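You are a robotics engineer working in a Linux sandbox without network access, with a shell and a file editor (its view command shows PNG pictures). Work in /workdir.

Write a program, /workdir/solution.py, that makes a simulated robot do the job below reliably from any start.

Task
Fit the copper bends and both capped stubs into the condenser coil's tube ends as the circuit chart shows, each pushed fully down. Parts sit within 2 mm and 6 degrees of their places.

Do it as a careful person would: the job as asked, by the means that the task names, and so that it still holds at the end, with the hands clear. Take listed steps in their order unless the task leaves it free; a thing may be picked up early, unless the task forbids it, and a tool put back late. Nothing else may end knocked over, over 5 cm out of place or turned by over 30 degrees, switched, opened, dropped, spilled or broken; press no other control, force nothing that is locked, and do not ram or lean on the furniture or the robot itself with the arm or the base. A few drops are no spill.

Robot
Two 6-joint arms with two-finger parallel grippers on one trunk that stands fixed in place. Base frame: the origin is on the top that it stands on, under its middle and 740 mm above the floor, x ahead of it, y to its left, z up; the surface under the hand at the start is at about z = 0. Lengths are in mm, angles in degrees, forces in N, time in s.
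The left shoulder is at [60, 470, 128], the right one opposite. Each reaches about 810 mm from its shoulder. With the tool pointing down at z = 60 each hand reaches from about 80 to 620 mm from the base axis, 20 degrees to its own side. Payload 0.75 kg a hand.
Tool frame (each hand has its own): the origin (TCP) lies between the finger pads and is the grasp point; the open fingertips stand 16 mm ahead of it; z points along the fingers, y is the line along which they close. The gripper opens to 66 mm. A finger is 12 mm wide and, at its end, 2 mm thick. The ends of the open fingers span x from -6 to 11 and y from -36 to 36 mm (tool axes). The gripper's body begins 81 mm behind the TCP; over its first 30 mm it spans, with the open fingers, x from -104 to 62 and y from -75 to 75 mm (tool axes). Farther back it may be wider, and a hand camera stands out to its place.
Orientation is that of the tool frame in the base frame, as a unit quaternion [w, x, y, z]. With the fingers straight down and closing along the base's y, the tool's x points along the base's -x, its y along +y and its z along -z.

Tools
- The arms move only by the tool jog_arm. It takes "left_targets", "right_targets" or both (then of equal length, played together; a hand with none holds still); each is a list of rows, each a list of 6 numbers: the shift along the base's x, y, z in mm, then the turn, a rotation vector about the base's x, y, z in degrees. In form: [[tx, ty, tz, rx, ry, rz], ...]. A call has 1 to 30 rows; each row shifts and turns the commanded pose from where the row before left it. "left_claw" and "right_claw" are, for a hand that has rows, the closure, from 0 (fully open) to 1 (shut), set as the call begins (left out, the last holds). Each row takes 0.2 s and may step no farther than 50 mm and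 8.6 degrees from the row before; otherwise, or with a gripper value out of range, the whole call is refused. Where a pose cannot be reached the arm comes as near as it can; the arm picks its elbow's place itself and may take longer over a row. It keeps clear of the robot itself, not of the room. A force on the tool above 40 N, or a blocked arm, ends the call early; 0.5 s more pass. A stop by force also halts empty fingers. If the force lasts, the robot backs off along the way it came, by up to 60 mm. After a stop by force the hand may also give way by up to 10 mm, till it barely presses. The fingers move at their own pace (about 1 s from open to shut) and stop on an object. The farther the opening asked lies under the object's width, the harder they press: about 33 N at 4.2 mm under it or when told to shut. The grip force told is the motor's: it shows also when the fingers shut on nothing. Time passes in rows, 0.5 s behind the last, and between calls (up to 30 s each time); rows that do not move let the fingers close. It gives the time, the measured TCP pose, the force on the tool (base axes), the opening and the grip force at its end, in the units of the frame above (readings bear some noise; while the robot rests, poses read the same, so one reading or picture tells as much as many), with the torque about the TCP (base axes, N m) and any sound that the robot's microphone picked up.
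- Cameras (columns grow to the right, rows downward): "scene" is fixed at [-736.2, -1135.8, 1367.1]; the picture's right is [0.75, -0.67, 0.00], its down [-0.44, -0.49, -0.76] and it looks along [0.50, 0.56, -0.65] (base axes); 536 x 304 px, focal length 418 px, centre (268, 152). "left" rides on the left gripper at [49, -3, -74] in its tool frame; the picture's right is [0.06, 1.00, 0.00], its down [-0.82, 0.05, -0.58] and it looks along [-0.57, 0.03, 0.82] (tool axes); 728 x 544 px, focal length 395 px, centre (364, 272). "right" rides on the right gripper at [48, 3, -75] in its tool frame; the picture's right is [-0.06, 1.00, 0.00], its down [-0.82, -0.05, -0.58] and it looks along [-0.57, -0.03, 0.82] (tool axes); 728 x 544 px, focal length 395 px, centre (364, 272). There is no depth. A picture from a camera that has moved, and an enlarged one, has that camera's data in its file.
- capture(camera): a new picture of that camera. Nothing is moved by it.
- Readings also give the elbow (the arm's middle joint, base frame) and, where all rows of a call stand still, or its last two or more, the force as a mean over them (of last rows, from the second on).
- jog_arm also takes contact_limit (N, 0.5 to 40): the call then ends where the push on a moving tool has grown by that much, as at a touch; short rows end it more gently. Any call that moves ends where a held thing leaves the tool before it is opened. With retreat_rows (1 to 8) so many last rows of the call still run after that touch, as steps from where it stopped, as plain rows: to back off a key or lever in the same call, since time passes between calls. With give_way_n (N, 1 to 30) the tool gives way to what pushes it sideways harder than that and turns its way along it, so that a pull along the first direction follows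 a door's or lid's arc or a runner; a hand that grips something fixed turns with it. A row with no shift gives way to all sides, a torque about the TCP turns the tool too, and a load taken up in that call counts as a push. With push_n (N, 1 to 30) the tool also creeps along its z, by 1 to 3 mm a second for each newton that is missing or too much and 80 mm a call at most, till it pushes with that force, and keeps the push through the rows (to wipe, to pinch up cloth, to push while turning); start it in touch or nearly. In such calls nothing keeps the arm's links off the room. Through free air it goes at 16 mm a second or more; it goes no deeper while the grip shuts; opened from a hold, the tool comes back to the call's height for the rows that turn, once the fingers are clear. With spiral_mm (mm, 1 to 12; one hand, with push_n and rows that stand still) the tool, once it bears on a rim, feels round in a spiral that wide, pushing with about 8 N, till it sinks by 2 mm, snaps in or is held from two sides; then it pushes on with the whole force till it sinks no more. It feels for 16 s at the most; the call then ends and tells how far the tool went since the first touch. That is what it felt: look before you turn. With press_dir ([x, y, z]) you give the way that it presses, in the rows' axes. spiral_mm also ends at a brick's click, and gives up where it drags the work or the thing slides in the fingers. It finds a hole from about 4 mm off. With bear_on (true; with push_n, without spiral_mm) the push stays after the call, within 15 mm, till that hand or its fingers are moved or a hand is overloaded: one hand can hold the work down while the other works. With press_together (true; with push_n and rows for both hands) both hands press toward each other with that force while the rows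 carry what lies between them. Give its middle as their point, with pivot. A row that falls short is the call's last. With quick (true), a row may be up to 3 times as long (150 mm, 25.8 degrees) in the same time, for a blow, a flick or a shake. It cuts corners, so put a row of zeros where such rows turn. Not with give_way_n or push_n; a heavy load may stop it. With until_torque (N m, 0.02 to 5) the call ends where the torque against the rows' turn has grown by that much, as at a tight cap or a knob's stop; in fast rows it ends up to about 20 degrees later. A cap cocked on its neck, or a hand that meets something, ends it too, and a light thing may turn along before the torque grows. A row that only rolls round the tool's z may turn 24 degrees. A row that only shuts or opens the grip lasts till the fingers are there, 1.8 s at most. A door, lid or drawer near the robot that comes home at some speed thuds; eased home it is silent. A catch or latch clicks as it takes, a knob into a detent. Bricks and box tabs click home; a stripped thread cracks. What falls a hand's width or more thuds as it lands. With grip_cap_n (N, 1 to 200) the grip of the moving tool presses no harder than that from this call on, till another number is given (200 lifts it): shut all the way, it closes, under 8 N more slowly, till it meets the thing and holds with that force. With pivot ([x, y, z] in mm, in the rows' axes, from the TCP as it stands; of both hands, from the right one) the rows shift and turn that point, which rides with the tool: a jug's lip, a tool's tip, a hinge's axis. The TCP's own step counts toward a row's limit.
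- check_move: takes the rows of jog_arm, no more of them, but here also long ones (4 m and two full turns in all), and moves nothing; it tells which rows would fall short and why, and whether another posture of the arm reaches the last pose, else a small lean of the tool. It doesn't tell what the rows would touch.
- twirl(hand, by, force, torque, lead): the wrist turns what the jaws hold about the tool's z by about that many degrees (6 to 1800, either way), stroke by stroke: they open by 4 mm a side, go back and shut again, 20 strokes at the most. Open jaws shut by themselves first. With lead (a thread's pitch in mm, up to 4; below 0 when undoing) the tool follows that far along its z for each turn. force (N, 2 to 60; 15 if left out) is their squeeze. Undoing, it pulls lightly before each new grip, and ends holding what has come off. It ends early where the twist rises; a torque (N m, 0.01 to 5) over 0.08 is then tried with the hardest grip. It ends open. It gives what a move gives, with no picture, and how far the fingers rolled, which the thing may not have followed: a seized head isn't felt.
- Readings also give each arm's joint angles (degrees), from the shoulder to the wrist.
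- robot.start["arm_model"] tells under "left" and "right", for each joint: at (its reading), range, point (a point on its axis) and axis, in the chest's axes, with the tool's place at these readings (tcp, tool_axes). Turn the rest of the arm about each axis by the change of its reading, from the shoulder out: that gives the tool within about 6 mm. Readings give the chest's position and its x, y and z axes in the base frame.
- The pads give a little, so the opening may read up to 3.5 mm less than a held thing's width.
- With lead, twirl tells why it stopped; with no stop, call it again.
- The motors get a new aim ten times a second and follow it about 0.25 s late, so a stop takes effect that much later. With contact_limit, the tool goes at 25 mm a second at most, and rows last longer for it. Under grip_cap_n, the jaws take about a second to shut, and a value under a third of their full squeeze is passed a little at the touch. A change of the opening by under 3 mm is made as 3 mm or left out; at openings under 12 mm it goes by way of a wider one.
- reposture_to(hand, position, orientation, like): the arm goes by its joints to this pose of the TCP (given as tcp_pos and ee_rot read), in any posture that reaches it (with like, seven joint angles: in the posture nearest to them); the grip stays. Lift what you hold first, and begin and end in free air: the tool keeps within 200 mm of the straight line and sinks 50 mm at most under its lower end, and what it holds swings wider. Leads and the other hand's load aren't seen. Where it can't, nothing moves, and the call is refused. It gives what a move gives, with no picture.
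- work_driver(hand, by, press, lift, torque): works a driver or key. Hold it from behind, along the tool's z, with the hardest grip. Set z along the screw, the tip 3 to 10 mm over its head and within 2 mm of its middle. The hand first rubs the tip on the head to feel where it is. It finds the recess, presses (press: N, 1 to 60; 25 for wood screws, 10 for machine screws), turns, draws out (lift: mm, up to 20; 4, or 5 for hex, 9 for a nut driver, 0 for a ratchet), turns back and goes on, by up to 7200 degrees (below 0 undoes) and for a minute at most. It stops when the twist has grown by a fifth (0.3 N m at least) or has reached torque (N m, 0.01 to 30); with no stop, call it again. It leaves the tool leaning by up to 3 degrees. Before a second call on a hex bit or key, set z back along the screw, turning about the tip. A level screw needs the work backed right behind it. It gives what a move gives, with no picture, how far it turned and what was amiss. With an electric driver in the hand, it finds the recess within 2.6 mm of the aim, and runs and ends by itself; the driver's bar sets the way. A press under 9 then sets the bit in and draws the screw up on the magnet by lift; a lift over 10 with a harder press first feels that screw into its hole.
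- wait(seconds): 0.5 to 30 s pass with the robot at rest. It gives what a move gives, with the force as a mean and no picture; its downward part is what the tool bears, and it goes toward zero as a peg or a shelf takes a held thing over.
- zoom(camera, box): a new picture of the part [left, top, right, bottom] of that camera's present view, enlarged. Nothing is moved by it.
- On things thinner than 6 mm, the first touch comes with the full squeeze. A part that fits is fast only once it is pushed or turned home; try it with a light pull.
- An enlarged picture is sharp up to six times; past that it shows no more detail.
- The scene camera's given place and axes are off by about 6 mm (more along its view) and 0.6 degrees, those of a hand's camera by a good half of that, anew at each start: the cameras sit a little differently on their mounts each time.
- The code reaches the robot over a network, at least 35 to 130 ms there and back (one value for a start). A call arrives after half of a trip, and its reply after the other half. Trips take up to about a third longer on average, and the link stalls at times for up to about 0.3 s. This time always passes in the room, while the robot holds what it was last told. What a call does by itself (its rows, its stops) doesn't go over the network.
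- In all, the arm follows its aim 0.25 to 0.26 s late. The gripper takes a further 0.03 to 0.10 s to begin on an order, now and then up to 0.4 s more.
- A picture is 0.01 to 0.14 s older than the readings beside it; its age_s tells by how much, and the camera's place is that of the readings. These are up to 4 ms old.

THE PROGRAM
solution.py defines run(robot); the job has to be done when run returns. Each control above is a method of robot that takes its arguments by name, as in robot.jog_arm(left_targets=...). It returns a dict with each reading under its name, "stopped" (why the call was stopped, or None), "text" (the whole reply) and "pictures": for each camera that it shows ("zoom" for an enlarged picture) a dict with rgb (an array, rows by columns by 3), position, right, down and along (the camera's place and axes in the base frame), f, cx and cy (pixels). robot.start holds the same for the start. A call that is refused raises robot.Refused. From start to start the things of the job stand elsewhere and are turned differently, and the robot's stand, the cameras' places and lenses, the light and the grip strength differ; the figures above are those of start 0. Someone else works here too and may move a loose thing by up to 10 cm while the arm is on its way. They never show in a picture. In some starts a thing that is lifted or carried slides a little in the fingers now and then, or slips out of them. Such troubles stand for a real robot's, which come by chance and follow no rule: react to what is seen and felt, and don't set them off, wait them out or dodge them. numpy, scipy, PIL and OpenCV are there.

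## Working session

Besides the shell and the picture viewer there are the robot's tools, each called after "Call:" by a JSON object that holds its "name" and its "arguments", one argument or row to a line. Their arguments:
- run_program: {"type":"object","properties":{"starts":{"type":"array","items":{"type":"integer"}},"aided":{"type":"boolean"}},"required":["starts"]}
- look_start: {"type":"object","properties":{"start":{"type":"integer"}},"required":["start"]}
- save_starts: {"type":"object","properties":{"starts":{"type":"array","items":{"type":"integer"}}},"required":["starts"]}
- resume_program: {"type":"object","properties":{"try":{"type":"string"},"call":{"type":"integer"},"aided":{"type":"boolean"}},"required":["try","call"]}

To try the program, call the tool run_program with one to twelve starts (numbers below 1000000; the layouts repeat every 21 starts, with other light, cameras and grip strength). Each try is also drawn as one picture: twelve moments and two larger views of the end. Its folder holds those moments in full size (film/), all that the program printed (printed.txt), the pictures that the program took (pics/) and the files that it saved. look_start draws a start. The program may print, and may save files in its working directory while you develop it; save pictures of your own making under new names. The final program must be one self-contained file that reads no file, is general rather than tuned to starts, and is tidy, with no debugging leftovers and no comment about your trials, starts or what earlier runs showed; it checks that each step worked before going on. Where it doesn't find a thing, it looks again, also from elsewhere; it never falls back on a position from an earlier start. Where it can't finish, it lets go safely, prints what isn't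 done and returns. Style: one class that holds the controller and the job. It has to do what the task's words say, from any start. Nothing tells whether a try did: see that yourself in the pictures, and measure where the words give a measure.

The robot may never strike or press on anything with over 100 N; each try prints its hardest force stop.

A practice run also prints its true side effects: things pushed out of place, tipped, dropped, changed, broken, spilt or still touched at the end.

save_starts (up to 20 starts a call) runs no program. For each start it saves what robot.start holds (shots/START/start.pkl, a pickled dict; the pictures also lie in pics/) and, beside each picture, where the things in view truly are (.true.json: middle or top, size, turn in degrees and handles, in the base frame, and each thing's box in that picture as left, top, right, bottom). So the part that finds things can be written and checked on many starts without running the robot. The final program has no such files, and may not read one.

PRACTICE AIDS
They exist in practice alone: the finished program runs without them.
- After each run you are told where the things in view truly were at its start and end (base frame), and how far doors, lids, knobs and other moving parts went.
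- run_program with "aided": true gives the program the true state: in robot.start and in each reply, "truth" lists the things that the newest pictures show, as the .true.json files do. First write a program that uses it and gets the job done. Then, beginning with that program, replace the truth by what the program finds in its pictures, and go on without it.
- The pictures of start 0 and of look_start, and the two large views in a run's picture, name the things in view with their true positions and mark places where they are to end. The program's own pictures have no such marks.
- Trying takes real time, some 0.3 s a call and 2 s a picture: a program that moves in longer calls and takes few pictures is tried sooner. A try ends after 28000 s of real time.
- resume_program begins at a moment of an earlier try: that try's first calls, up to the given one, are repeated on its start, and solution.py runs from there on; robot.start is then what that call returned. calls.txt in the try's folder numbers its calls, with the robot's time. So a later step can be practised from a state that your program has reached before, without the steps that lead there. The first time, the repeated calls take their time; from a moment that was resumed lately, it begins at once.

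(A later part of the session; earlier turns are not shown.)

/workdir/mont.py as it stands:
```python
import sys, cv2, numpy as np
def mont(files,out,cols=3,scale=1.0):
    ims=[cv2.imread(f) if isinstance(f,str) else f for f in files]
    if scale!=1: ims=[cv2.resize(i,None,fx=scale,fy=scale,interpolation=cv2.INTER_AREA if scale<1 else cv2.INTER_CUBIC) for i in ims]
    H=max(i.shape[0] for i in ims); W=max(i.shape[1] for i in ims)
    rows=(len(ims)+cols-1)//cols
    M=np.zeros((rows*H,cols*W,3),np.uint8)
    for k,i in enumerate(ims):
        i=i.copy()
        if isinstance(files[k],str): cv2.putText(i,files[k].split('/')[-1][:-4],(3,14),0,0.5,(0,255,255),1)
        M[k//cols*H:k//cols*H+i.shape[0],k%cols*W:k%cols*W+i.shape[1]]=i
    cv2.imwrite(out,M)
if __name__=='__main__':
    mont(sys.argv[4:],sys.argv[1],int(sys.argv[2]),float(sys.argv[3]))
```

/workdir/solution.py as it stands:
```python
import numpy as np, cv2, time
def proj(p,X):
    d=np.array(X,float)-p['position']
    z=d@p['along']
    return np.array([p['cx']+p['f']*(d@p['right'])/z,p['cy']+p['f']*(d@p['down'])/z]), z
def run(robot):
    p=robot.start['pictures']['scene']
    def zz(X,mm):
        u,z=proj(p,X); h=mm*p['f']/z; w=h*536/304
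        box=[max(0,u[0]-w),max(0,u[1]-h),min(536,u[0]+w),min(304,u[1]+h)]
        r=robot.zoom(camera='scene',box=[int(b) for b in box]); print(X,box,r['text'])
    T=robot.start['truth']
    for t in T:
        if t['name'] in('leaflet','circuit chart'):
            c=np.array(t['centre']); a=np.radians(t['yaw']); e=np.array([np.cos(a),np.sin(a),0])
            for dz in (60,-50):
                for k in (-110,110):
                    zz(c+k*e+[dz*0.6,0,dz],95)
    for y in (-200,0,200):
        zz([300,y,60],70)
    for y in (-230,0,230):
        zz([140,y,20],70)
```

View /workdir/tmp/a.png

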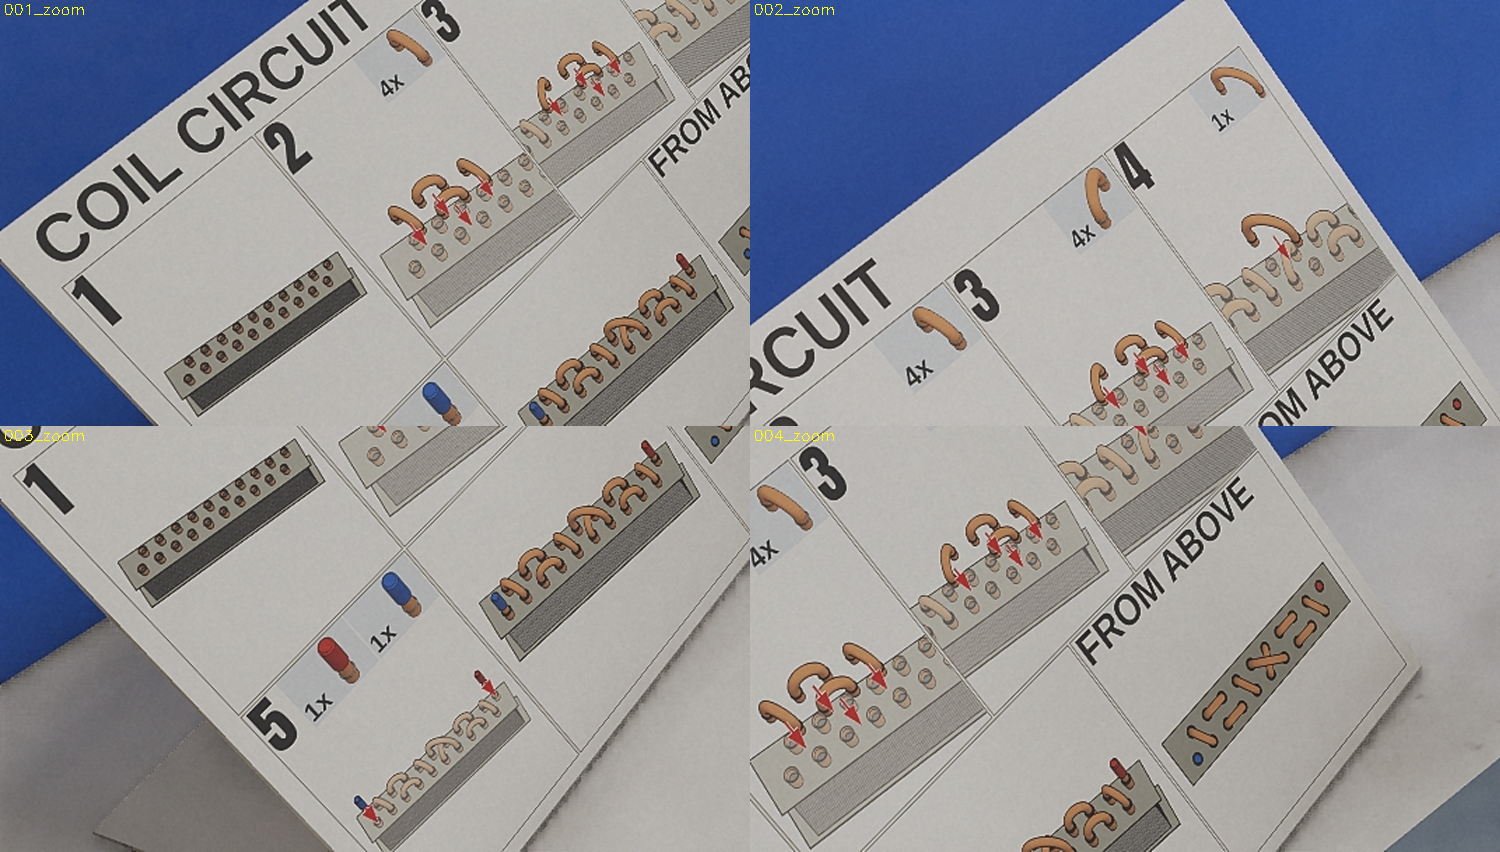

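View /workdir/tmp/b.png

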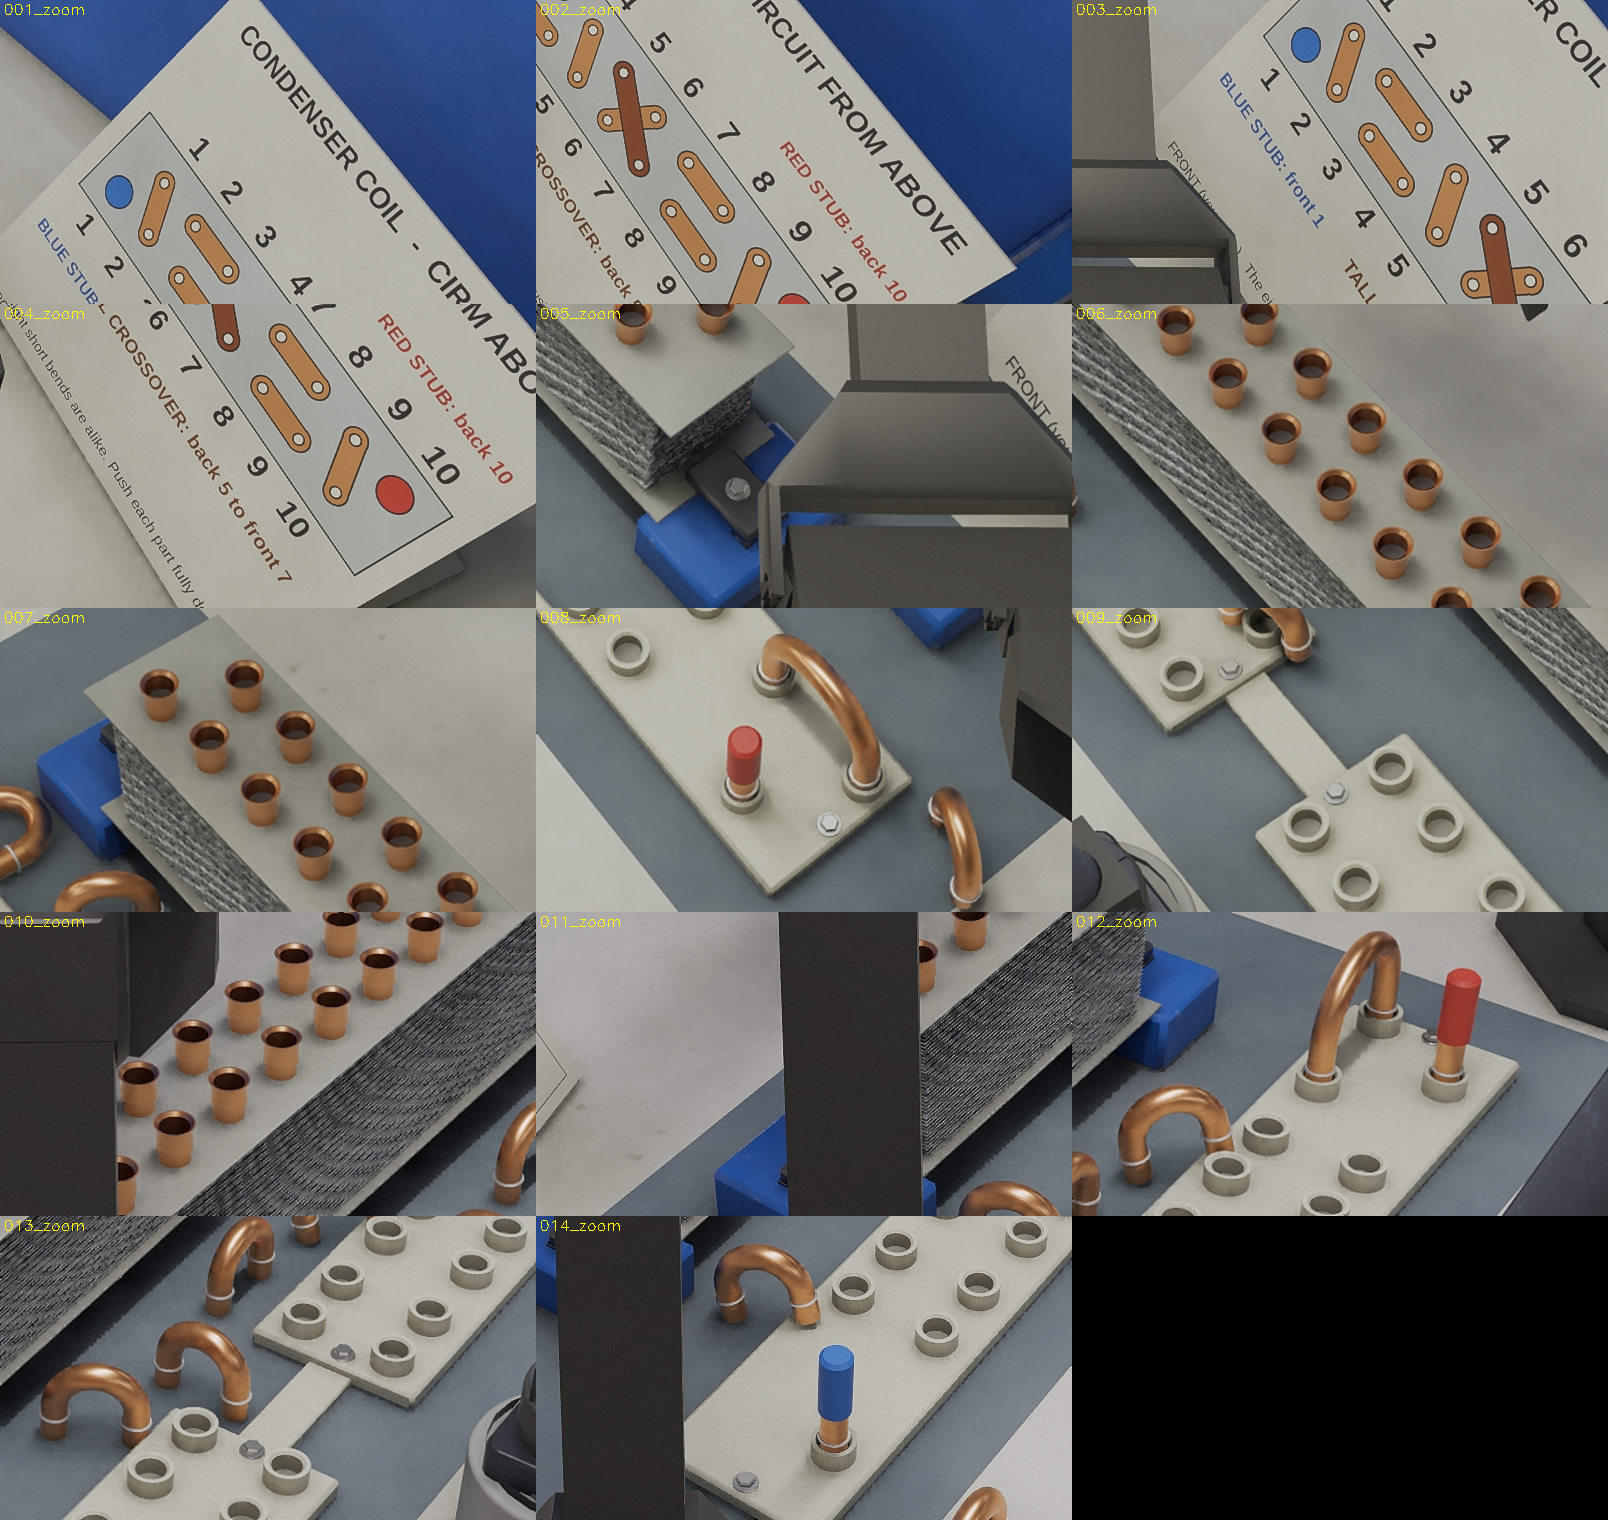

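```bash
cd /workdir && cat > xlib.py <<'EOF'
import numpy as np, cv2, time, pickle
from scipy.spatial.transform import Rotation as Rot
np.set_printoptions(precision=1,suppress=True,linewidth=200)
def q2R(q): return Rot.from_quat([q[1],q[2],q[3],q[0]]).as_matrix()
def rv2R(v): return Rot.from_rotvec(np.radians(v)).as_matrix()
def R2rv(R): return np.degrees(Rot.from_matrix(R).as_rotvec())
DOWN=np.diag([-1.,1,-1])
def Rz(a): return rv2R([0,0,a])
def proj(p,X):
    d=np.array(X,float)-p['position']
    z=d@p['along']
    return np.array([p['cx']+p['f']*(d@p['right'])/z,p['cy']+p['f']*(d@p['down'])/z]), z
class X:
    def __init__(s,robot):
        s.r=robot; s.st=dict(robot.start); s.log=[('start',{},s.strip(robot.start))]; s.n=0
    def strip(s,r):
        d={k:v for k,v in r.items() if k not in('text',)}
        d['pictures']={c:{k:v for k,v in p.items() if k!='rgb'} for c,p in r.get('pictures',{}).items()}
        return d
    def call(s,name,**kw):
        r=getattr(s.r,name)(**kw); s.n+=1
        s.st.update({k:v for k,v in r.items() if k!='pictures'})
        s.log.append((name,kw,s.strip(r)))
        return r
    def save(s): pickle.dump(s.log,open('log.pkl','wb'))
    def pose(s,h): return np.array(s.st[h+'_tcp_pos']),q2R(s.st[h+'_ee_rot'])
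    def rows(s,h,dp,rv=(0,0,0),step=30,rest=0,**kw):
        dp=np.array(dp,float); rv=np.array(rv,float)
        n=int(max(1,np.ceil(np.linalg.norm(dp)/step),np.ceil(np.linalg.norm(rv)/8)))
        rows=[list(map(float,np.r_[dp,rv]/n))]*n+[[0.]*6]*rest
        return s.call('jog_arm',**{h+'_targets':rows},**kw)
    def go(s,h,p,R,it=1,**kw):
        for i in range(it):
            p0,R0=s.pose(h)
            r=s.rows(h,np.array(p)-p0,R2rv(R@R0.T),**kw)
            if r['stopped']: print('STOP',r['stopped'])
        p0,R0=s.pose(h)
        print(s.n,h,'go',np.array(p,float),'err',p0-p,R2rv(R0@R.T),'F',s.st[h+'_force'])
        return r
    def zz(s,cam,p,X,mm):
        u,z=proj(p,X); H,W=p['rgb'].shape[:2]; h=mm*p['f']/z; w=h*W/H
        box=[max(0,u[0]-w),max(0,u[1]-h),min(W,u[0]+w),min(H,u[1]+h)]
        return s.call('zoom',camera=cam,box=[int(b) for b in box])
EOF
cat > e1.py <<'EOF'
def run(robot):
    x=X(robot); sc=robot.start['pictures']['scene']
    x.go('right',[300,-330,270],DOWN)
    h='left'
    x.go(h,[330,130,220],DOWN)
    def show(t):
        p,R=x.pose(h); print(t,p,R2rv(R@DOWN.T),np.array(x.st[h+'_force']),np.array(x.st[h+'_joint angles']),x.st['time_s'])
    for i in range(3):
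        x.rows(h,[0,0,0]); show('zero')
    for ax in range(3):
        for sg in (1,-1):
            for i in range(6):
                d=np.zeros(3); d[ax]=sg; x.rows(h,d); show(f'{ax} {sg}')
    x.call('wait',seconds=2); show('wait')
    for hand,sg,yy in(('left',1,130),('right',-1,-60)):
        for p,R in [([340,yy,220],DOWN),([340,yy,170],DOWN),([340,yy+sg*70,170],Rz(30*sg)@DOWN),([330,yy,170],Rz(-60*sg)@DOWN),([300,yy,200],Rz(-90*sg)@DOWN),([260,yy,200],Rz(-150*sg)@DOWN),([330,yy-sg*80,200],rv2R([0,20,0])@DOWN),([250,yy,300],rv2R([0,30,0])@DOWN),([170,yy+sg*70,200],rv2R([0,25,0])@DOWN)]:
            x.go(hand,p,R,it=2); x.call('capture',camera=hand)
        x.go(hand,[300,sg*330,270],DOWN)
    x.go('left',[250,100,200],DOWN); x.zz('scene',sc,[250,100,290],130)
    x.go('left',[250,100,200],Rz(-90)@DOWN); x.zz('scene',sc,[250,100,290],130)
    x.rows('left',[0,0,0],left_claw=0.8,rest=3)
    x.go('left',[250,100,200],Rz(-150)@DOWN); x.zz('scene',sc,[250,100,290],130)
    x.save()
EOF
cat xlib.py e1.py > solution.py
```

```text
(no output)
```

Call:
{"name": "run_program", "arguments": {
  "starts": [4],
  "aided": true
}}

```text
start 4: the program ran to its end; ended at 99 s after 105 calls; force stops 0; side effects: none; picture: runs/006_start4/film.png
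truly, at the start (base frame, mm): short copper bend middle [173.0, 338.0, 32.0], turned 56.0 degrees; short copper bend middle [226.0, -89.0, 22.0], turned -112.0 degrees; short copper bend middle [9.0, -111.0, 22.0], turned -130.0 degrees; short copper bend middle [50.0, 177.0, 22.0], turned 48.0 degrees; short copper bend middle [138.0, -85.0, 32.0], turned 107.0 degrees; short copper bend middle [166.0, 195.0, 32.0], turned -31.0 degrees; short copper bend middle [146.0, 261.0, 32.0], turned -92.0 degrees; short copper bend middle [197.0, 84.0, 6.0], turned 58.0 degrees; tall copper crossover middle [164.0, -208.0, 43.0], turned -90.0 degrees; blue outlet stub middle [116.0, 310.0, 42.0], turned -90.0 degrees; red inlet stub middle [116.0, -210.0, 42.0], turned -90.0 degrees; circuit chart middle [479.0, -445.0, 133.0], turned -107.0 degrees; leaflet middle [478.0, 505.0, 133.0], turned -74.0 degrees
truly, at the end (base frame, mm): short copper bend middle [173.0, 338.0, 32.0], turned 56.0 degrees; short copper bend middle [226.0, -89.0, 22.0], turned -112.0 degrees; short copper bend middle [9.0, -111.0, 22.0], turned -130.0 degrees; short copper bend middle [50.0, 177.0, 22.0], turned 48.0 degrees; short copper bend middle [138.0, -85.0, 32.0], turned 107.0 degrees; short copper bend middle [166.0, 195.0, 32.0], turned -31.0 degrees; short copper bend middle [146.0, 261.0, 32.0], turned -92.0 degrees; short copper bend middle [197.0, 84.0, 6.0], turned 58.0 degrees; tall copper crossover middle [164.0, -208.0, 43.0], turned -90.0 degrees; blue outlet stub middle [116.0, 310.0, 42.0], turned -90.0 degrees; red inlet stub middle [116.0, -210.0, 42.0], turned -90.0 degrees; circuit chart middle [479.0, -445.0, 133.0], turned -107.0 degrees
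.1 94.4 51.7] 29.8
2 -1 [329.5 131.2 225.4] [ 0.1 -0.1  0.2] [ 3.3 -3.5  3.9] [51.6 14.7  0.  71.1 -0.1 94.2 51.7] 30.6
2 -1 [329.3 131.  223.9] [ 0.1 -0.1  0.2] [ 2.9 -4.1  5.2] [51.6 14.7  0.  71.4 -0.1 94.  51.7] 31.3
2 -1 [329.3 131.1 222.2] [ 0.1 -0.1  0.2] [ 3.4 -3.5  4.2] [51.6 14.7  0.  71.7 -0.1 93.7 51.7] 32.1
2 -1 [329.3 130.7 220.8] [ 0.1 -0.1  0.2] [ 3.5 -3.6  4. ] [51.6 14.7  0.  71.9 -0.1 93.5 51.7] 32.8
wait [329.2 130.8 220.5] [0.2 0.  0.2] [ 2.8 -3.8  3.9] [51.6 14.7  0.  72.  -0.1 93.4 51.7] 35.4
44 left go [340. 130. 220.] err [ 0.8 -0.6  0.1] [-0.3 -0.1 -0.2] F [-6.9, 8.7, -4.3]
47 left go [340. 130. 170.] err [-0.1 -0.2 -1.1] [ 0.1 -0.2 -0.2] F [0.5, -1.0, 3.2]
50 left go [340. 200. 170.] err [ 0.2  0.3 -2.7] [0.4 0.1 0.2] F [3.7, -2.6, -3.5]
53 left go [330. 130. 170.] err [ 0.5 -2.2  1.4] [-0.2  0.3 -0.6] F [2.8, -2.2, 3.3]
56 left go [300. 130. 200.] err [-2.6  1.2 -2.5] [ 0.6  0.5 -0.1] F [3.7, -5.3, -1.0]
59 left go [260. 130. 200.] err [-1.7 -0.6  0.2] [-0.4  0.5 -0.6] F [6.0, -10.6, 3.2]
62 left go [330.  50. 200.] err [ 2.4 -2.2 -8.2] [1.1 1.1 0. ] F [14.0, -16.9, 4.1]
65 left go [250. 130. 300.] err [-0.2  1.   1.4] [-0.   0.4 -0.1] F [11.8, -13.1, 7.0]
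68 left go [170. 200. 200.] err [-0.6  2.1  2.9] [-0.4 -0.6  0.1] F [1.2, -1.2, 3.6]
70 left go [300. 330. 270.] err [-1.6 -0.6 -7.1] [ 0.6  1.6 -0.3] F [2.0, -0.7, -2.6]
72 right go [340. -60. 220.] err [1.5 0.5 0.8] [ 0.1 -0.1 -0.2] F [-7.8, -12.9, -7.4]
75 right go [340. -60. 170.] err [-0.8  0.  -1.2] [-0.5  0.1  0.1] F [9.6, 12.1, 1.3]
78 right go [ 340. -130.  170.] err [ 0.1 -1.5  2.4] [-0.2 -0.7 -0.2] F [6.3, 9.7, 2.6]
81 right go [330. -60. 170.] err [-0.6  2.6 -0.8] [-0.   0.5  0.5] F [4.8, 6.6, 3.6]
84 right go [300. -60. 200.] err [-0.6 -0.6 -3.3] [-0.6  0.4  0.2] F [1.8, 3.2, -4.4]
87 right go [260. -60. 200.] err [-0.6  0.5  0.1] [0.2 0.4 0.5] F [6.8, 13.0, 3.0]
90 right go [330.  20. 200.] err [-39.9 -43.8  -1.4] [11.2 -3.7 75.5] F [3.8, 7.3, 1.2]
93 right go [250. -60. 300.] err [ 35.   30.  -92.7] [ 16.3 -11.6  67. ] F [-3.7, -5.0, -4.7]
96 right go [ 170. -130.  200.] err [-0.3 -0.3  0.7] [-0.5 -0.3 -0.6] F [4.7, 9.9, 2.2]
98 right go [ 300. -330.  270.] err [-0.5  0.9  0.3] [1.  1.4 0.7] F [2.4, 0.6, -2.8]
99 left go [250. 100. 200.] err [-0.3  3.  -0.8] [ 0.3 -0.2 -0.2] F [-3.6, 6.7, -3.4]
101 left go [250. 100. 200.] err [-1.2 -0.5  0.8] [0.1 1.4 0.2] F [-5.7, 8.3, -4.1]
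104 left go [250. 100. 200.] err [ 2.  -0.6 -0.2] [-0.   0.9  0.3] F [-1.9, 1.9, 0.0]
```

```bash
cd /workdir; head -40 runs/006_start4/printed.txt | cut -c1-130; ls runs/006_start4 runs/006_start4/pics | grep -v json | tr '\n' ' '; python3 mont.py tmp/a.png 3 0.72 $(ls runs/006_start4/pics/*_left.png | tail -9);  python3 mont.py tmp/b.png 3 1 runs/006_start4/pics/*_zoom.png
```

```text
1 right go [ 300. -330.  270.] err [ 0.9 -1.1  1.4] [ 0.   0.6 -0.1] F [6.4, 3.3, 5.2]
2 left go [330. 130. 220.] err [ 0.4 -1.5 -4.4] [ 0.9  0.7 -0.1] F [8.1, -11.0, 4.1]
zero [330.5 128.7 214.7] [ 0.8  0.6 -0.1] [  8.9 -10.7   3.4] [51.6 15.9  0.  71.4  0.  93.8 51.5] 3.9
zero [330.4 128.8 214.7] [ 0.8  0.6 -0.1] [  8.1 -11.4   4.4] [51.6 15.9  0.  71.4  0.  93.8 51.5] 4.7
zero [330.4 128.8 214.8] [ 0.8  0.6 -0.1] [  7.5 -10.    3.2] [51.6 15.8  0.  71.4  0.  93.8 51.5] 5.4
0 1 [330.4 128.9 214.9] [ 0.8  0.6 -0.1] [  7.4 -10.3   3.1] [51.6 15.8  0.  71.5  0.  93.7 51.5] 6.2
0 1 [331.1 129.4 215. ] [0.8 0.6 0.1] [ 5.3 -5.9  1.6] [51.5 15.8  0.  71.5  0.  93.7 51.5] 7.0
0 1 [331.4 129.7 215.2] [0.8 0.5 0.1] [ 0.1 -0.3 -2.5] [51.5 15.8  0.  71.5  0.  93.7 51.5] 7.7
0 1 [331.5 129.7 215.3] [0.8 0.5 0.1] [ 0.1 -0.5 -3.6] [51.4 15.8  0.  71.4  0.  93.7 51.5] 8.5
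0 1 [332.7 130.9 215.5] [0.7 0.5 0.3] [-1.3  2.1 -3.5] [51.2 15.8  0.  71.4  0.  93.7 51.5] 9.3
0 1 [333.4 130.5 216.8] [0.6 0.3 0.3] [-3.4  4.  -3.8] [51.2 15.8  0.  71.2  0.  93.7 51.4] 10.0
0 -1 [333.5 130.5 217. ] [0.5 0.3 0.3] [-1.5  2.2 -2.3] [51.2 15.8  0.  71.2  0.  93.7 51.4] 10.8
0 -1 [333.6 130.4 217.1] [0.5 0.3 0.3] [ 0.  -0.4 -1.3] [51.2 15.8  0.  71.2  0.  93.7 51.4] 11.6
0 -1 [333.4 130.3 217.2] [0.5 0.3 0.2] [ 2.8 -4.   1.4] [51.2 15.8  0.  71.2  0.  93.7 51.4] 12.3
0 -1 [332.4 130.4 215.2] [0.7 0.3 0.2] [ 8.3 -9.5  3.7] [51.3 15.7  0.  71.5  0.  93.6 51.4] 13.1
0 -1 [332.3 130.4 215.2] [0.7 0.3 0.2] [ 8.  -9.4  3.1] [51.3 15.7  0.  71.5  0.  93.5 51.5] 13.8
0 -1 [330.6 129.6 214. ] [0.8 0.5 0.2] [  8.6 -10.7   4.6] [51.5 15.7  0.  71.8  0.  93.5 51.6] 14.6
1 1 [330.3 129.9 214.4] [0.8 0.5 0.2] [  8.7 -11.3   4.4] [51.5 15.6  0.  71.9 -0.1 93.5 51.6] 15.4
1 1 [330.1 130.4 214.9] [0.8 0.5 0.2] [  8.2 -11.5   3.2] [51.5 15.5  0.  72.  -0.1 93.5 51.6] 16.1
1 1 [329.6 130.9 214.6] [0.9 0.6 0.2] [  8.2 -11.6   3.2] [51.5 15.4  0.  72.2 -0.1 93.4 51.6] 16.9
1 1 [329.3 131.8 214.1] [0.8 0.5 0.2] [  8.7 -11.    4. ] [51.5 15.2  0.  72.6 -0.1 93.3 51.6] 17.7
1 1 [329.6 133.4 214.7] [0.8 0.5 0.3] [ 7.2 -9.6  1.9] [51.3 14.9  0.  72.9 -0.1 93.2 51.5] 18.4
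1 1 [329.2 134.1 214.5] [0.8 0.5 0.2] [  8.7 -11.1   3.9] [51.3 14.8  0.  73.1 -0.1 93.2 51.5] 19.2
1 -1 [329.1 134.2 214.6] [0.8 0.5 0.2] [  8.6 -11.7   3.7] [51.3 14.7  0.  73.1 -0.1 93.2 51.5] 19.9
1 -1 [329.1 134.2 214.7] [0.8 0.5 0.2] [ 4.2 -4.6  1.2] [51.3 14.7  0.  73.1 -0.1 93.2 51.5] 20.7
1 -1 [329.1 134.2 214.8] [0.8 0.5 0.2] [-0.7  0.5 -3.6] [51.3 14.7  0.  73.1 -0.1 93.1 51.5] 21.5
1 -1 [329.6 133.6 216.6] [0.5 0.3 0.2] [-2.5  3.4 -5.7] [51.3 14.7  0.  72.8 -0.1 93.1 51.5] 22.2
1 -1 [328.9 132.8 217. ] [0.5 0.2 0.2] [-3.2  5.2 -4.5] [51.5 14.7  0.  72.7 -0.1 93.2 51.6] 23.0
1 -1 [329.3 131.8 219.4] [0.3 0.1 0.2] [-4.6  6.7 -4.6] [51.5 14.7  0.  72.3 -0.1 93.3 51.7] 23.7
2 1 [329.2 131.8 220.2] [0.3 0.1 0.2] [-5.   6.2 -4.7] [51.5 14.7  0.  72.1 -0.1 93.5 51.7] 24.5
2 1 [329.2 131.7 220.3] [0.3 0.1 0.2] [-4.   5.5 -5.2] [51.5 14.7  0.  72.1 -0.1 93.5 51.7] 25.2
2 1 [329.2 131.9 221.1] [0.3 0.1 0.2] [-4.4  5.  -5.4] [51.5 14.7  0.  71.9 -0.1 93.7 51.7] 26.0
2 1 [329.1 132.2 221.6] [0.3 0.1 0.2] [-5.5  5.8 -5.4] [51.5 14.7  0.  71.8 -0.1 93.8 51.7] 26.8
2 1 [329.4 131.5 224.4] [0.1 0.  0.2] [-6.1  7.8 -4.2] [51.5 14.7  0.  71.3 -0.1 94.1 51.7] 27.5
2 1 [329.3 131.7 225.7] [0.2 0.  0.2] [-5.7  7.5 -5. ] [51.6 14.7  0.  71.  -0.1 94.4 51.7] 28.3
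2 -1 [329.2 131.6 225.8] [0.2 0.  0.2] [-2.8  4.3 -1.4] [51.6 14.7  0.  71.  -0.1 94.4 51.7] 29.1
2 -1 [329.2 131.6 225.8] [0.2 0.  0.2] [ 0.2 -0.6  2.1] [51.6 14.7  0.  71.  -0.1 94.4 51.7] 29.8
2 -1 [329.5 131.2 225.4] [ 0.1 -0.1  0.2] [ 3.3 -3.5  3.9] [51.6 14.7  0.  71.1 -0.1 94.2 51.7] 30.6
2 -1 [329.3 131.  223.9] [ 0.1 -0.1  0.2] [ 2.9 -4.1  5.2] [51.6 14.7  0.  71.4 -0.1 94.  51.7] 31.3
2 -1 [329.3 131.1 222.2] [ 0.1 -0.1  0.2] [ 3.4 -3.5  4.2] [51.6 14.7  0.  71.7 -0.1 93.7 51.7] 32.1
runs/006_start4: calls.txt film film.png log.pkl pics printed.txt solution.py  runs/006_start4/pics: 000_left.png 000_right.png 000_scene.png 051_left.png 055_left.png 058_left.png 062_left.png 065_left.png 069_left.png 073_left.png 076_left.png 080_left.png 085_right.png 088_right.png 091_right.png 095_right.png 098_right.png 102_right.png 105_right.png 109_right.png 112_right.png 116_zoom.png 119_zoom.png 122_zoom.png 
```

View /workdir/tmp/a.png

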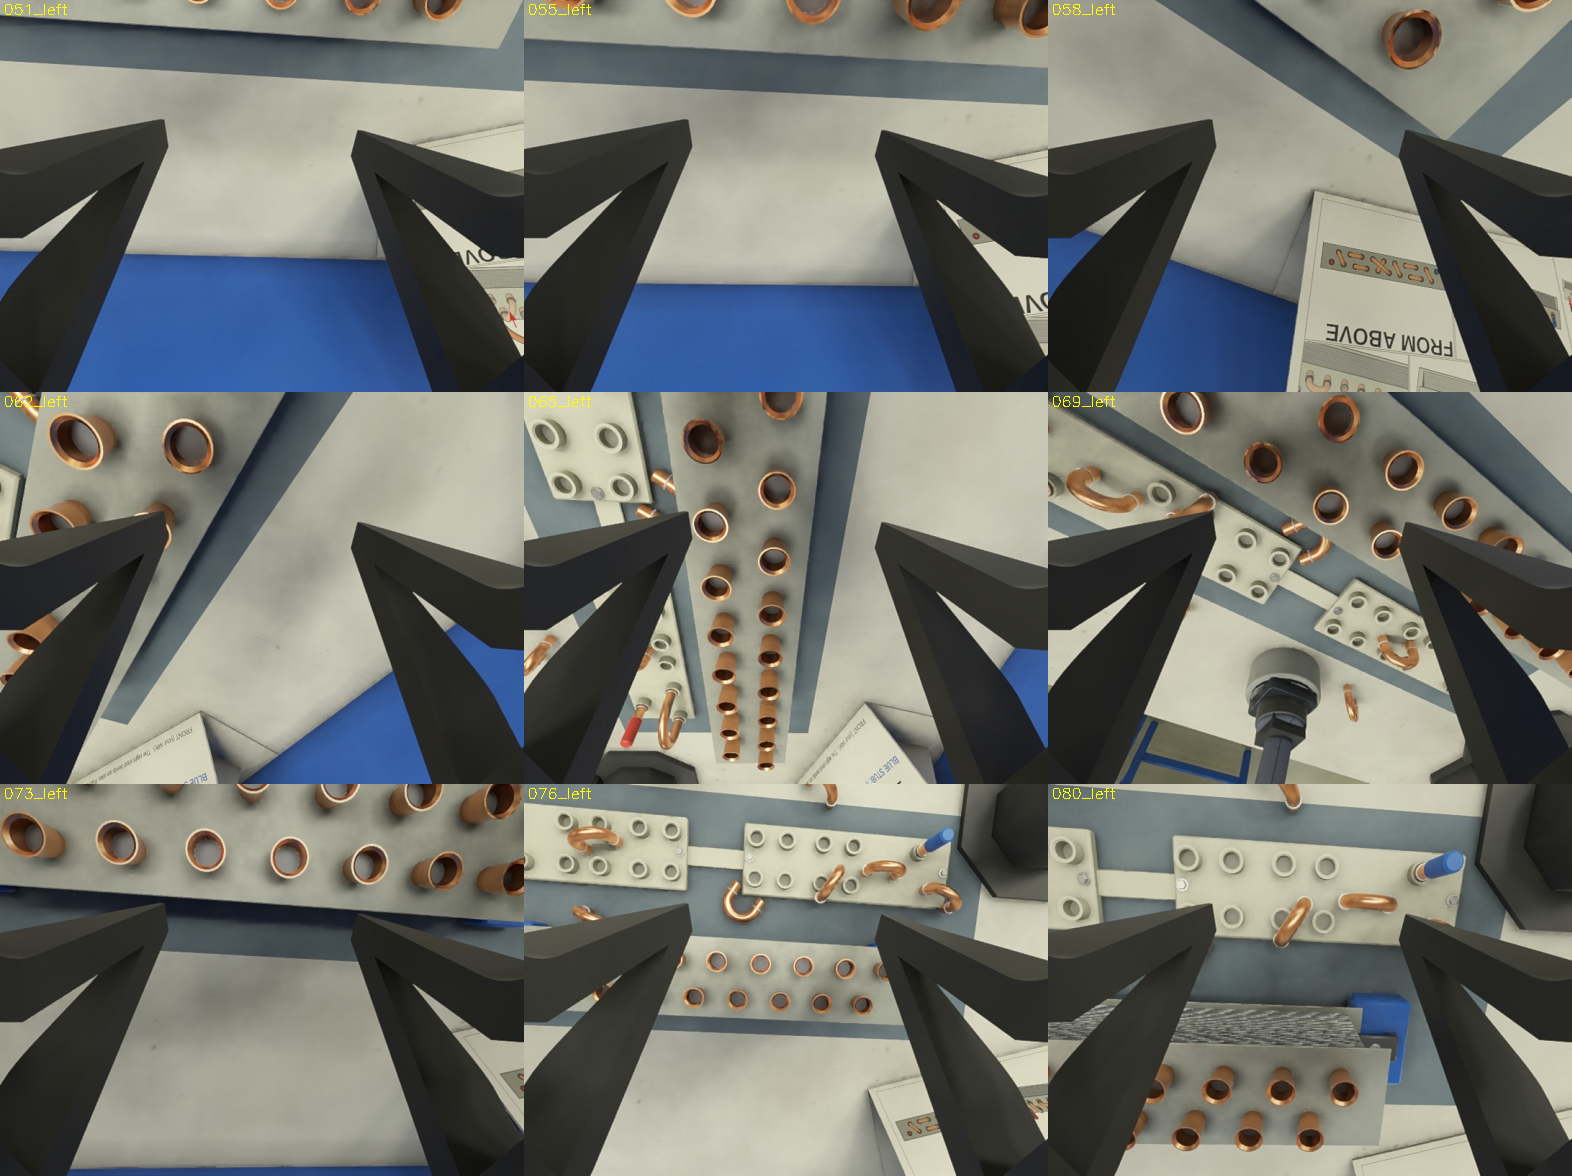

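View /workdir/tmp/b.png

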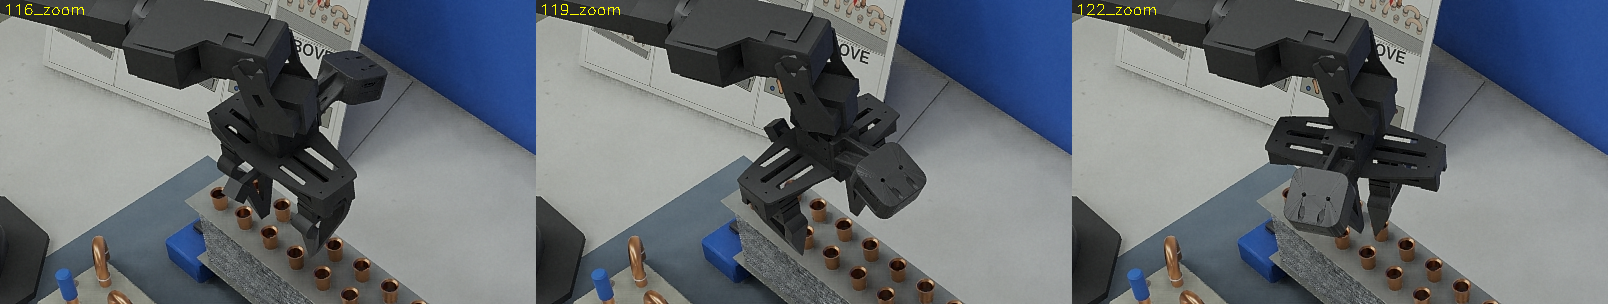

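```bash
cd /workdir && python3 -c "
import pickle, numpy as np, cv2
from mont import mont
out=[]
for s,c in [(0,'left'),(1,'left'),(2,'left'),(7,'left'),(11,'left'),(12,'right'),(13,'left'),(15,'left'),(17,'right'),(18,'right'),(20,'left'),(6,'right')]:
    d=pickle.load(open(f'shots/{s}/start.pkl','rb'))
    im=d['pictures'][c]['rgb'][:170,100:628]; f=im.astype(np.float32)
    f=cv2.GaussianBlur(f,(0,0),0.7)
    a=(f[...,0]-f[...,2])/(f.sum(2)+30)
    g=np.clip((a+0.1)*500,0,255).astype(np.uint8)
    out.append(np.vstack([im[...,::-1],cv2.cvtColor(g,cv2.COLOR_GRAY2BGR)]))
mont(out,'tmp/a.png',3)
"
```

```text
(no output)
```

View /workdir/tmp/a.png

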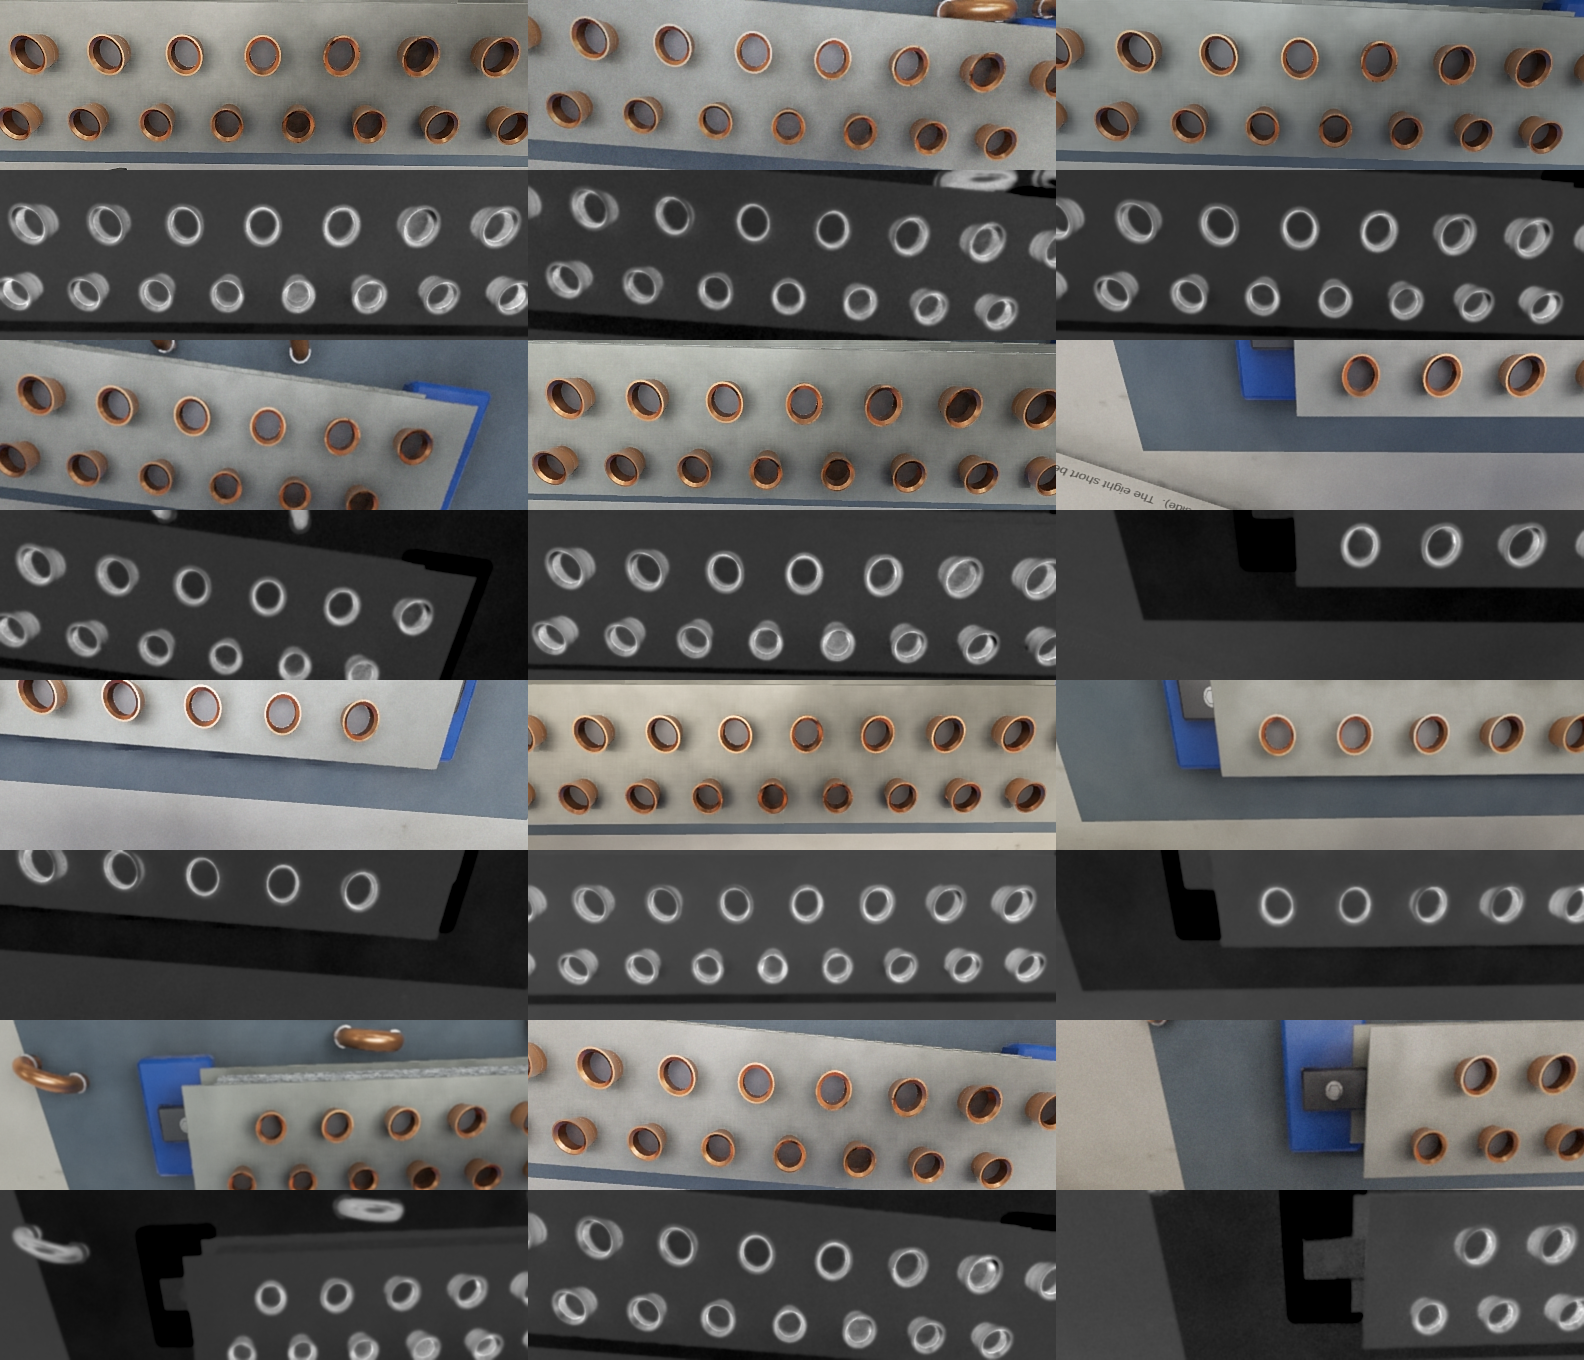

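```bash
cd /workdir && cat > kin.py <<'EOF'
L1,L2,LT,OFF=305.9,300.0,199.7,11.3
def shoulder(h): return np.array([60.,470. if h=='left' else -470.,128.])
def ik(h,p,R):
    """heading, shoulder, elbow, forearm roll, wrist pitch, wrist roll (deg); joint points and axes"""
    S=shoulder(h); W=p-LT*R[:,2]; d=W-S
    hd=np.arctan2(d[1],d[0]); D=np.linalg.norm(d)
    c=(L1*L1+D*D-L2*L2)/(2*L1*D)
    if abs(c)>1: return None
    a1=np.arccos(d[2]/D)-np.arccos(c)
    u=np.array([np.cos(hd),np.sin(hd),0]); v=np.array([-u[1],u[0],0]); Z=np.array([0,0,1.])
    E=S+L1*(np.sin(a1)*u+np.cos(a1)*Z); f=(W-E)/L2
    a2=np.arctan2(f@u,f@Z); z=R[:,2]
    n=np.cross(f,z); b=np.arctan2(np.linalg.norm(n),f@z); n/=np.linalg.norm(n)+1e-12
    r1=np.arctan2(np.cross(v,n)@f,v@n); r2=np.arctan2(np.cross(n,R[:,1])@z,n@R[:,1])
    q=np.degrees([hd,a1,a2-a1,r1,b,r2]); q[1]-=OFF; q[2]+=OFF
    return q,np.array([S,S,E,W,W,W]),np.array([Z,v,v,f,n,z])
def feasible(h,p,R,m=6):
    s=ik(h,np.array(p,float),R)
    if s is None: return False
    q=s[0]
    return -104+m<q[1]<70-m and 30<q[2]<178-m and abs(q[3])<100 and 20<q[4]<126-m and abs(q[5])<175-m
EOF
cat > e2.py <<'EOF'
def run(robot):
    x=X(robot); rng=np.random.default_rng(int(abs(robot.start['left_tcp_pos'][1])*10))
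    y0=np.mean([t['centre'][1] for t in robot.start['truth'] if 'crossover' in t['name']])+258
    x.go('right',[280,-400,330],DOWN); x.go('left',[280,400,330],DOWN)
    G=np.array([[277+(r-.5)*33,y0+171-38*i-19*r+9.5,100] for r in (0,1) for i in range(10)])
    for h,sg in(('left',1),('right',-1)):
        C=np.array([49,-3*sg,-74.]); A=np.array([[.06*sg,1,0],[-.82,.05*sg,-.58],[-.57,.03*sg,.82]])
        poses=[(np.array([270,y0+sg*130,290.]),rv2R([0,10,0])@DOWN)]
        while len(poses)<24:
            p=np.array([rng.uniform(100,330),sg*rng.uniform(-60,330),rng.uniform(140,260)])
            t=rng.normal(size=2)*rng.choice([3,15]); R=rv2R([t[0],t[1],0])@Rz(rng.uniform(-180,180))@DOWN
            if not feasible(h,p,R) or np.hypot(p[0],p[1])<190 or np.abs(t).max()>28: continue
            q=ik(h,p,R)[0]
            if abs(q[5])>150: continue
            d=(G-p-R@C)@R@A.T; u=395*d[:,0]/d[:,2]; v=395*d[:,1]/d[:,2]
            vis=(abs(u)<340)&(v>-250)&(v<250)&((v<-115)|(abs(u)<120+.35*(v+100)))&(d[:,2]<300)&(d[:,2]>0)
            if vis[:10].sum()>=3 and vis[10:].sum()>=3 and vis.sum()>=8: poses.append((p,R))
        poses=poses[:1]+sorted(poses[1:],key=lambda a:ik(h,*a)[0][5])
        for k,(p,R) in enumerate(poses):
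            p0,R0=x.pose(h); q0=ik(h,p0,R0)[0]; q=ik(h,p,R)[0]
            if abs(q0[5]-q[5])>100:
                x.go(h,p0,rv2R(R0[:,2]*(q[5]-q0[5])/2)@R0)
            x.go(h,p,R,it=1,rest=2); x.call('capture',camera=h)
            if k%4==1:
                x.rows(h,rng.normal(size=3)*[5,5,2],rng.normal(size=3)*2,rest=2); x.call('capture',camera=h)
        p0,R0=x.pose(h); x.go(h,[250,sg*250,280],rv2R(R0[:,2]*-ik(h,p0,R0)[0][5]/2)@R0)
        x.go(h,[280,sg*400,330],DOWN)
    x.save()
EOF
cat xlib.py kin.py e2.py > solution.py; cat xlib.py kin.py > xl.py; python3 -c "
from xl import *
L=pickle.load(open('runs/006_start4/log.pkl','rb'))
for n,kw,r in L[::9]:
    if 'left_tcp_pos' in r:
        for h in ('left','right'):
            print(h,ik(h,np.array(r[h+'_tcp_pos']),q2R(r[h+'_ee_rot']))[0],np.array(r[h+'_joint angles']))
" | tail -12
```

```text
left [-51.3  14.6  73.    0.   93.1 -51.5] [51.3 14.7  0.  72.8 -0.1 93.1 51.5]
right [ 29.7 -15.   97.8   0.4  97.6  29.9] [ 29.7 -14.8   0.   97.7   0.4  97.6  29.8]
left [-51.6  14.7  71.1   0.1  94.5 -51.8] [51.6 14.7  0.  71.  -0.1 94.4 51.7]
right [ 29.7 -15.1  97.9   0.4  97.5  29.9] [ 29.7 -14.9   0.   97.7   0.4  97.6  29.8]
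left [-30.3 -14.3  98.6  -0.3  97.1 -29.9] [ 30.3 -14.2   0.   98.5   0.3  97.2  30. ]
right [ 55.6  30.6  46.9  -0.  102.3  55.8] [ 55.6  30.7   0.   46.8   0.  102.4  55.7]
left [-30.3 -14.5  98.5  -0.2  97.  -29.9] [ 30.3 -14.4   0.   98.4   0.2  97.1  29.9]
right [56.7 28.  61.2  0.4 91.1 -3.8] [56.7 28.1  0.  61.1  0.4 91.2 -3.8]
left [-30.3 -14.5  98.4  -0.2  97.1 -30. ] [ 30.3 -14.5   0.   98.3   0.2  97.1  29.9]
right [ 61.5  49.7  17.3   3.7 125.  -13.5] [ 61.5  49.8   0.   17.2   3.7 125.  -13.6]
left [-62.8  10.6  81.9   0.4  87.7 -62.6] [62.8 10.6  0.  81.8 -0.3 87.7 62.5]
right [ 29.3 -14.9  97.6   1.5  97.5  29. ] [ 29.3 -14.8   0.   97.5   1.5  97.6  28.9]
```

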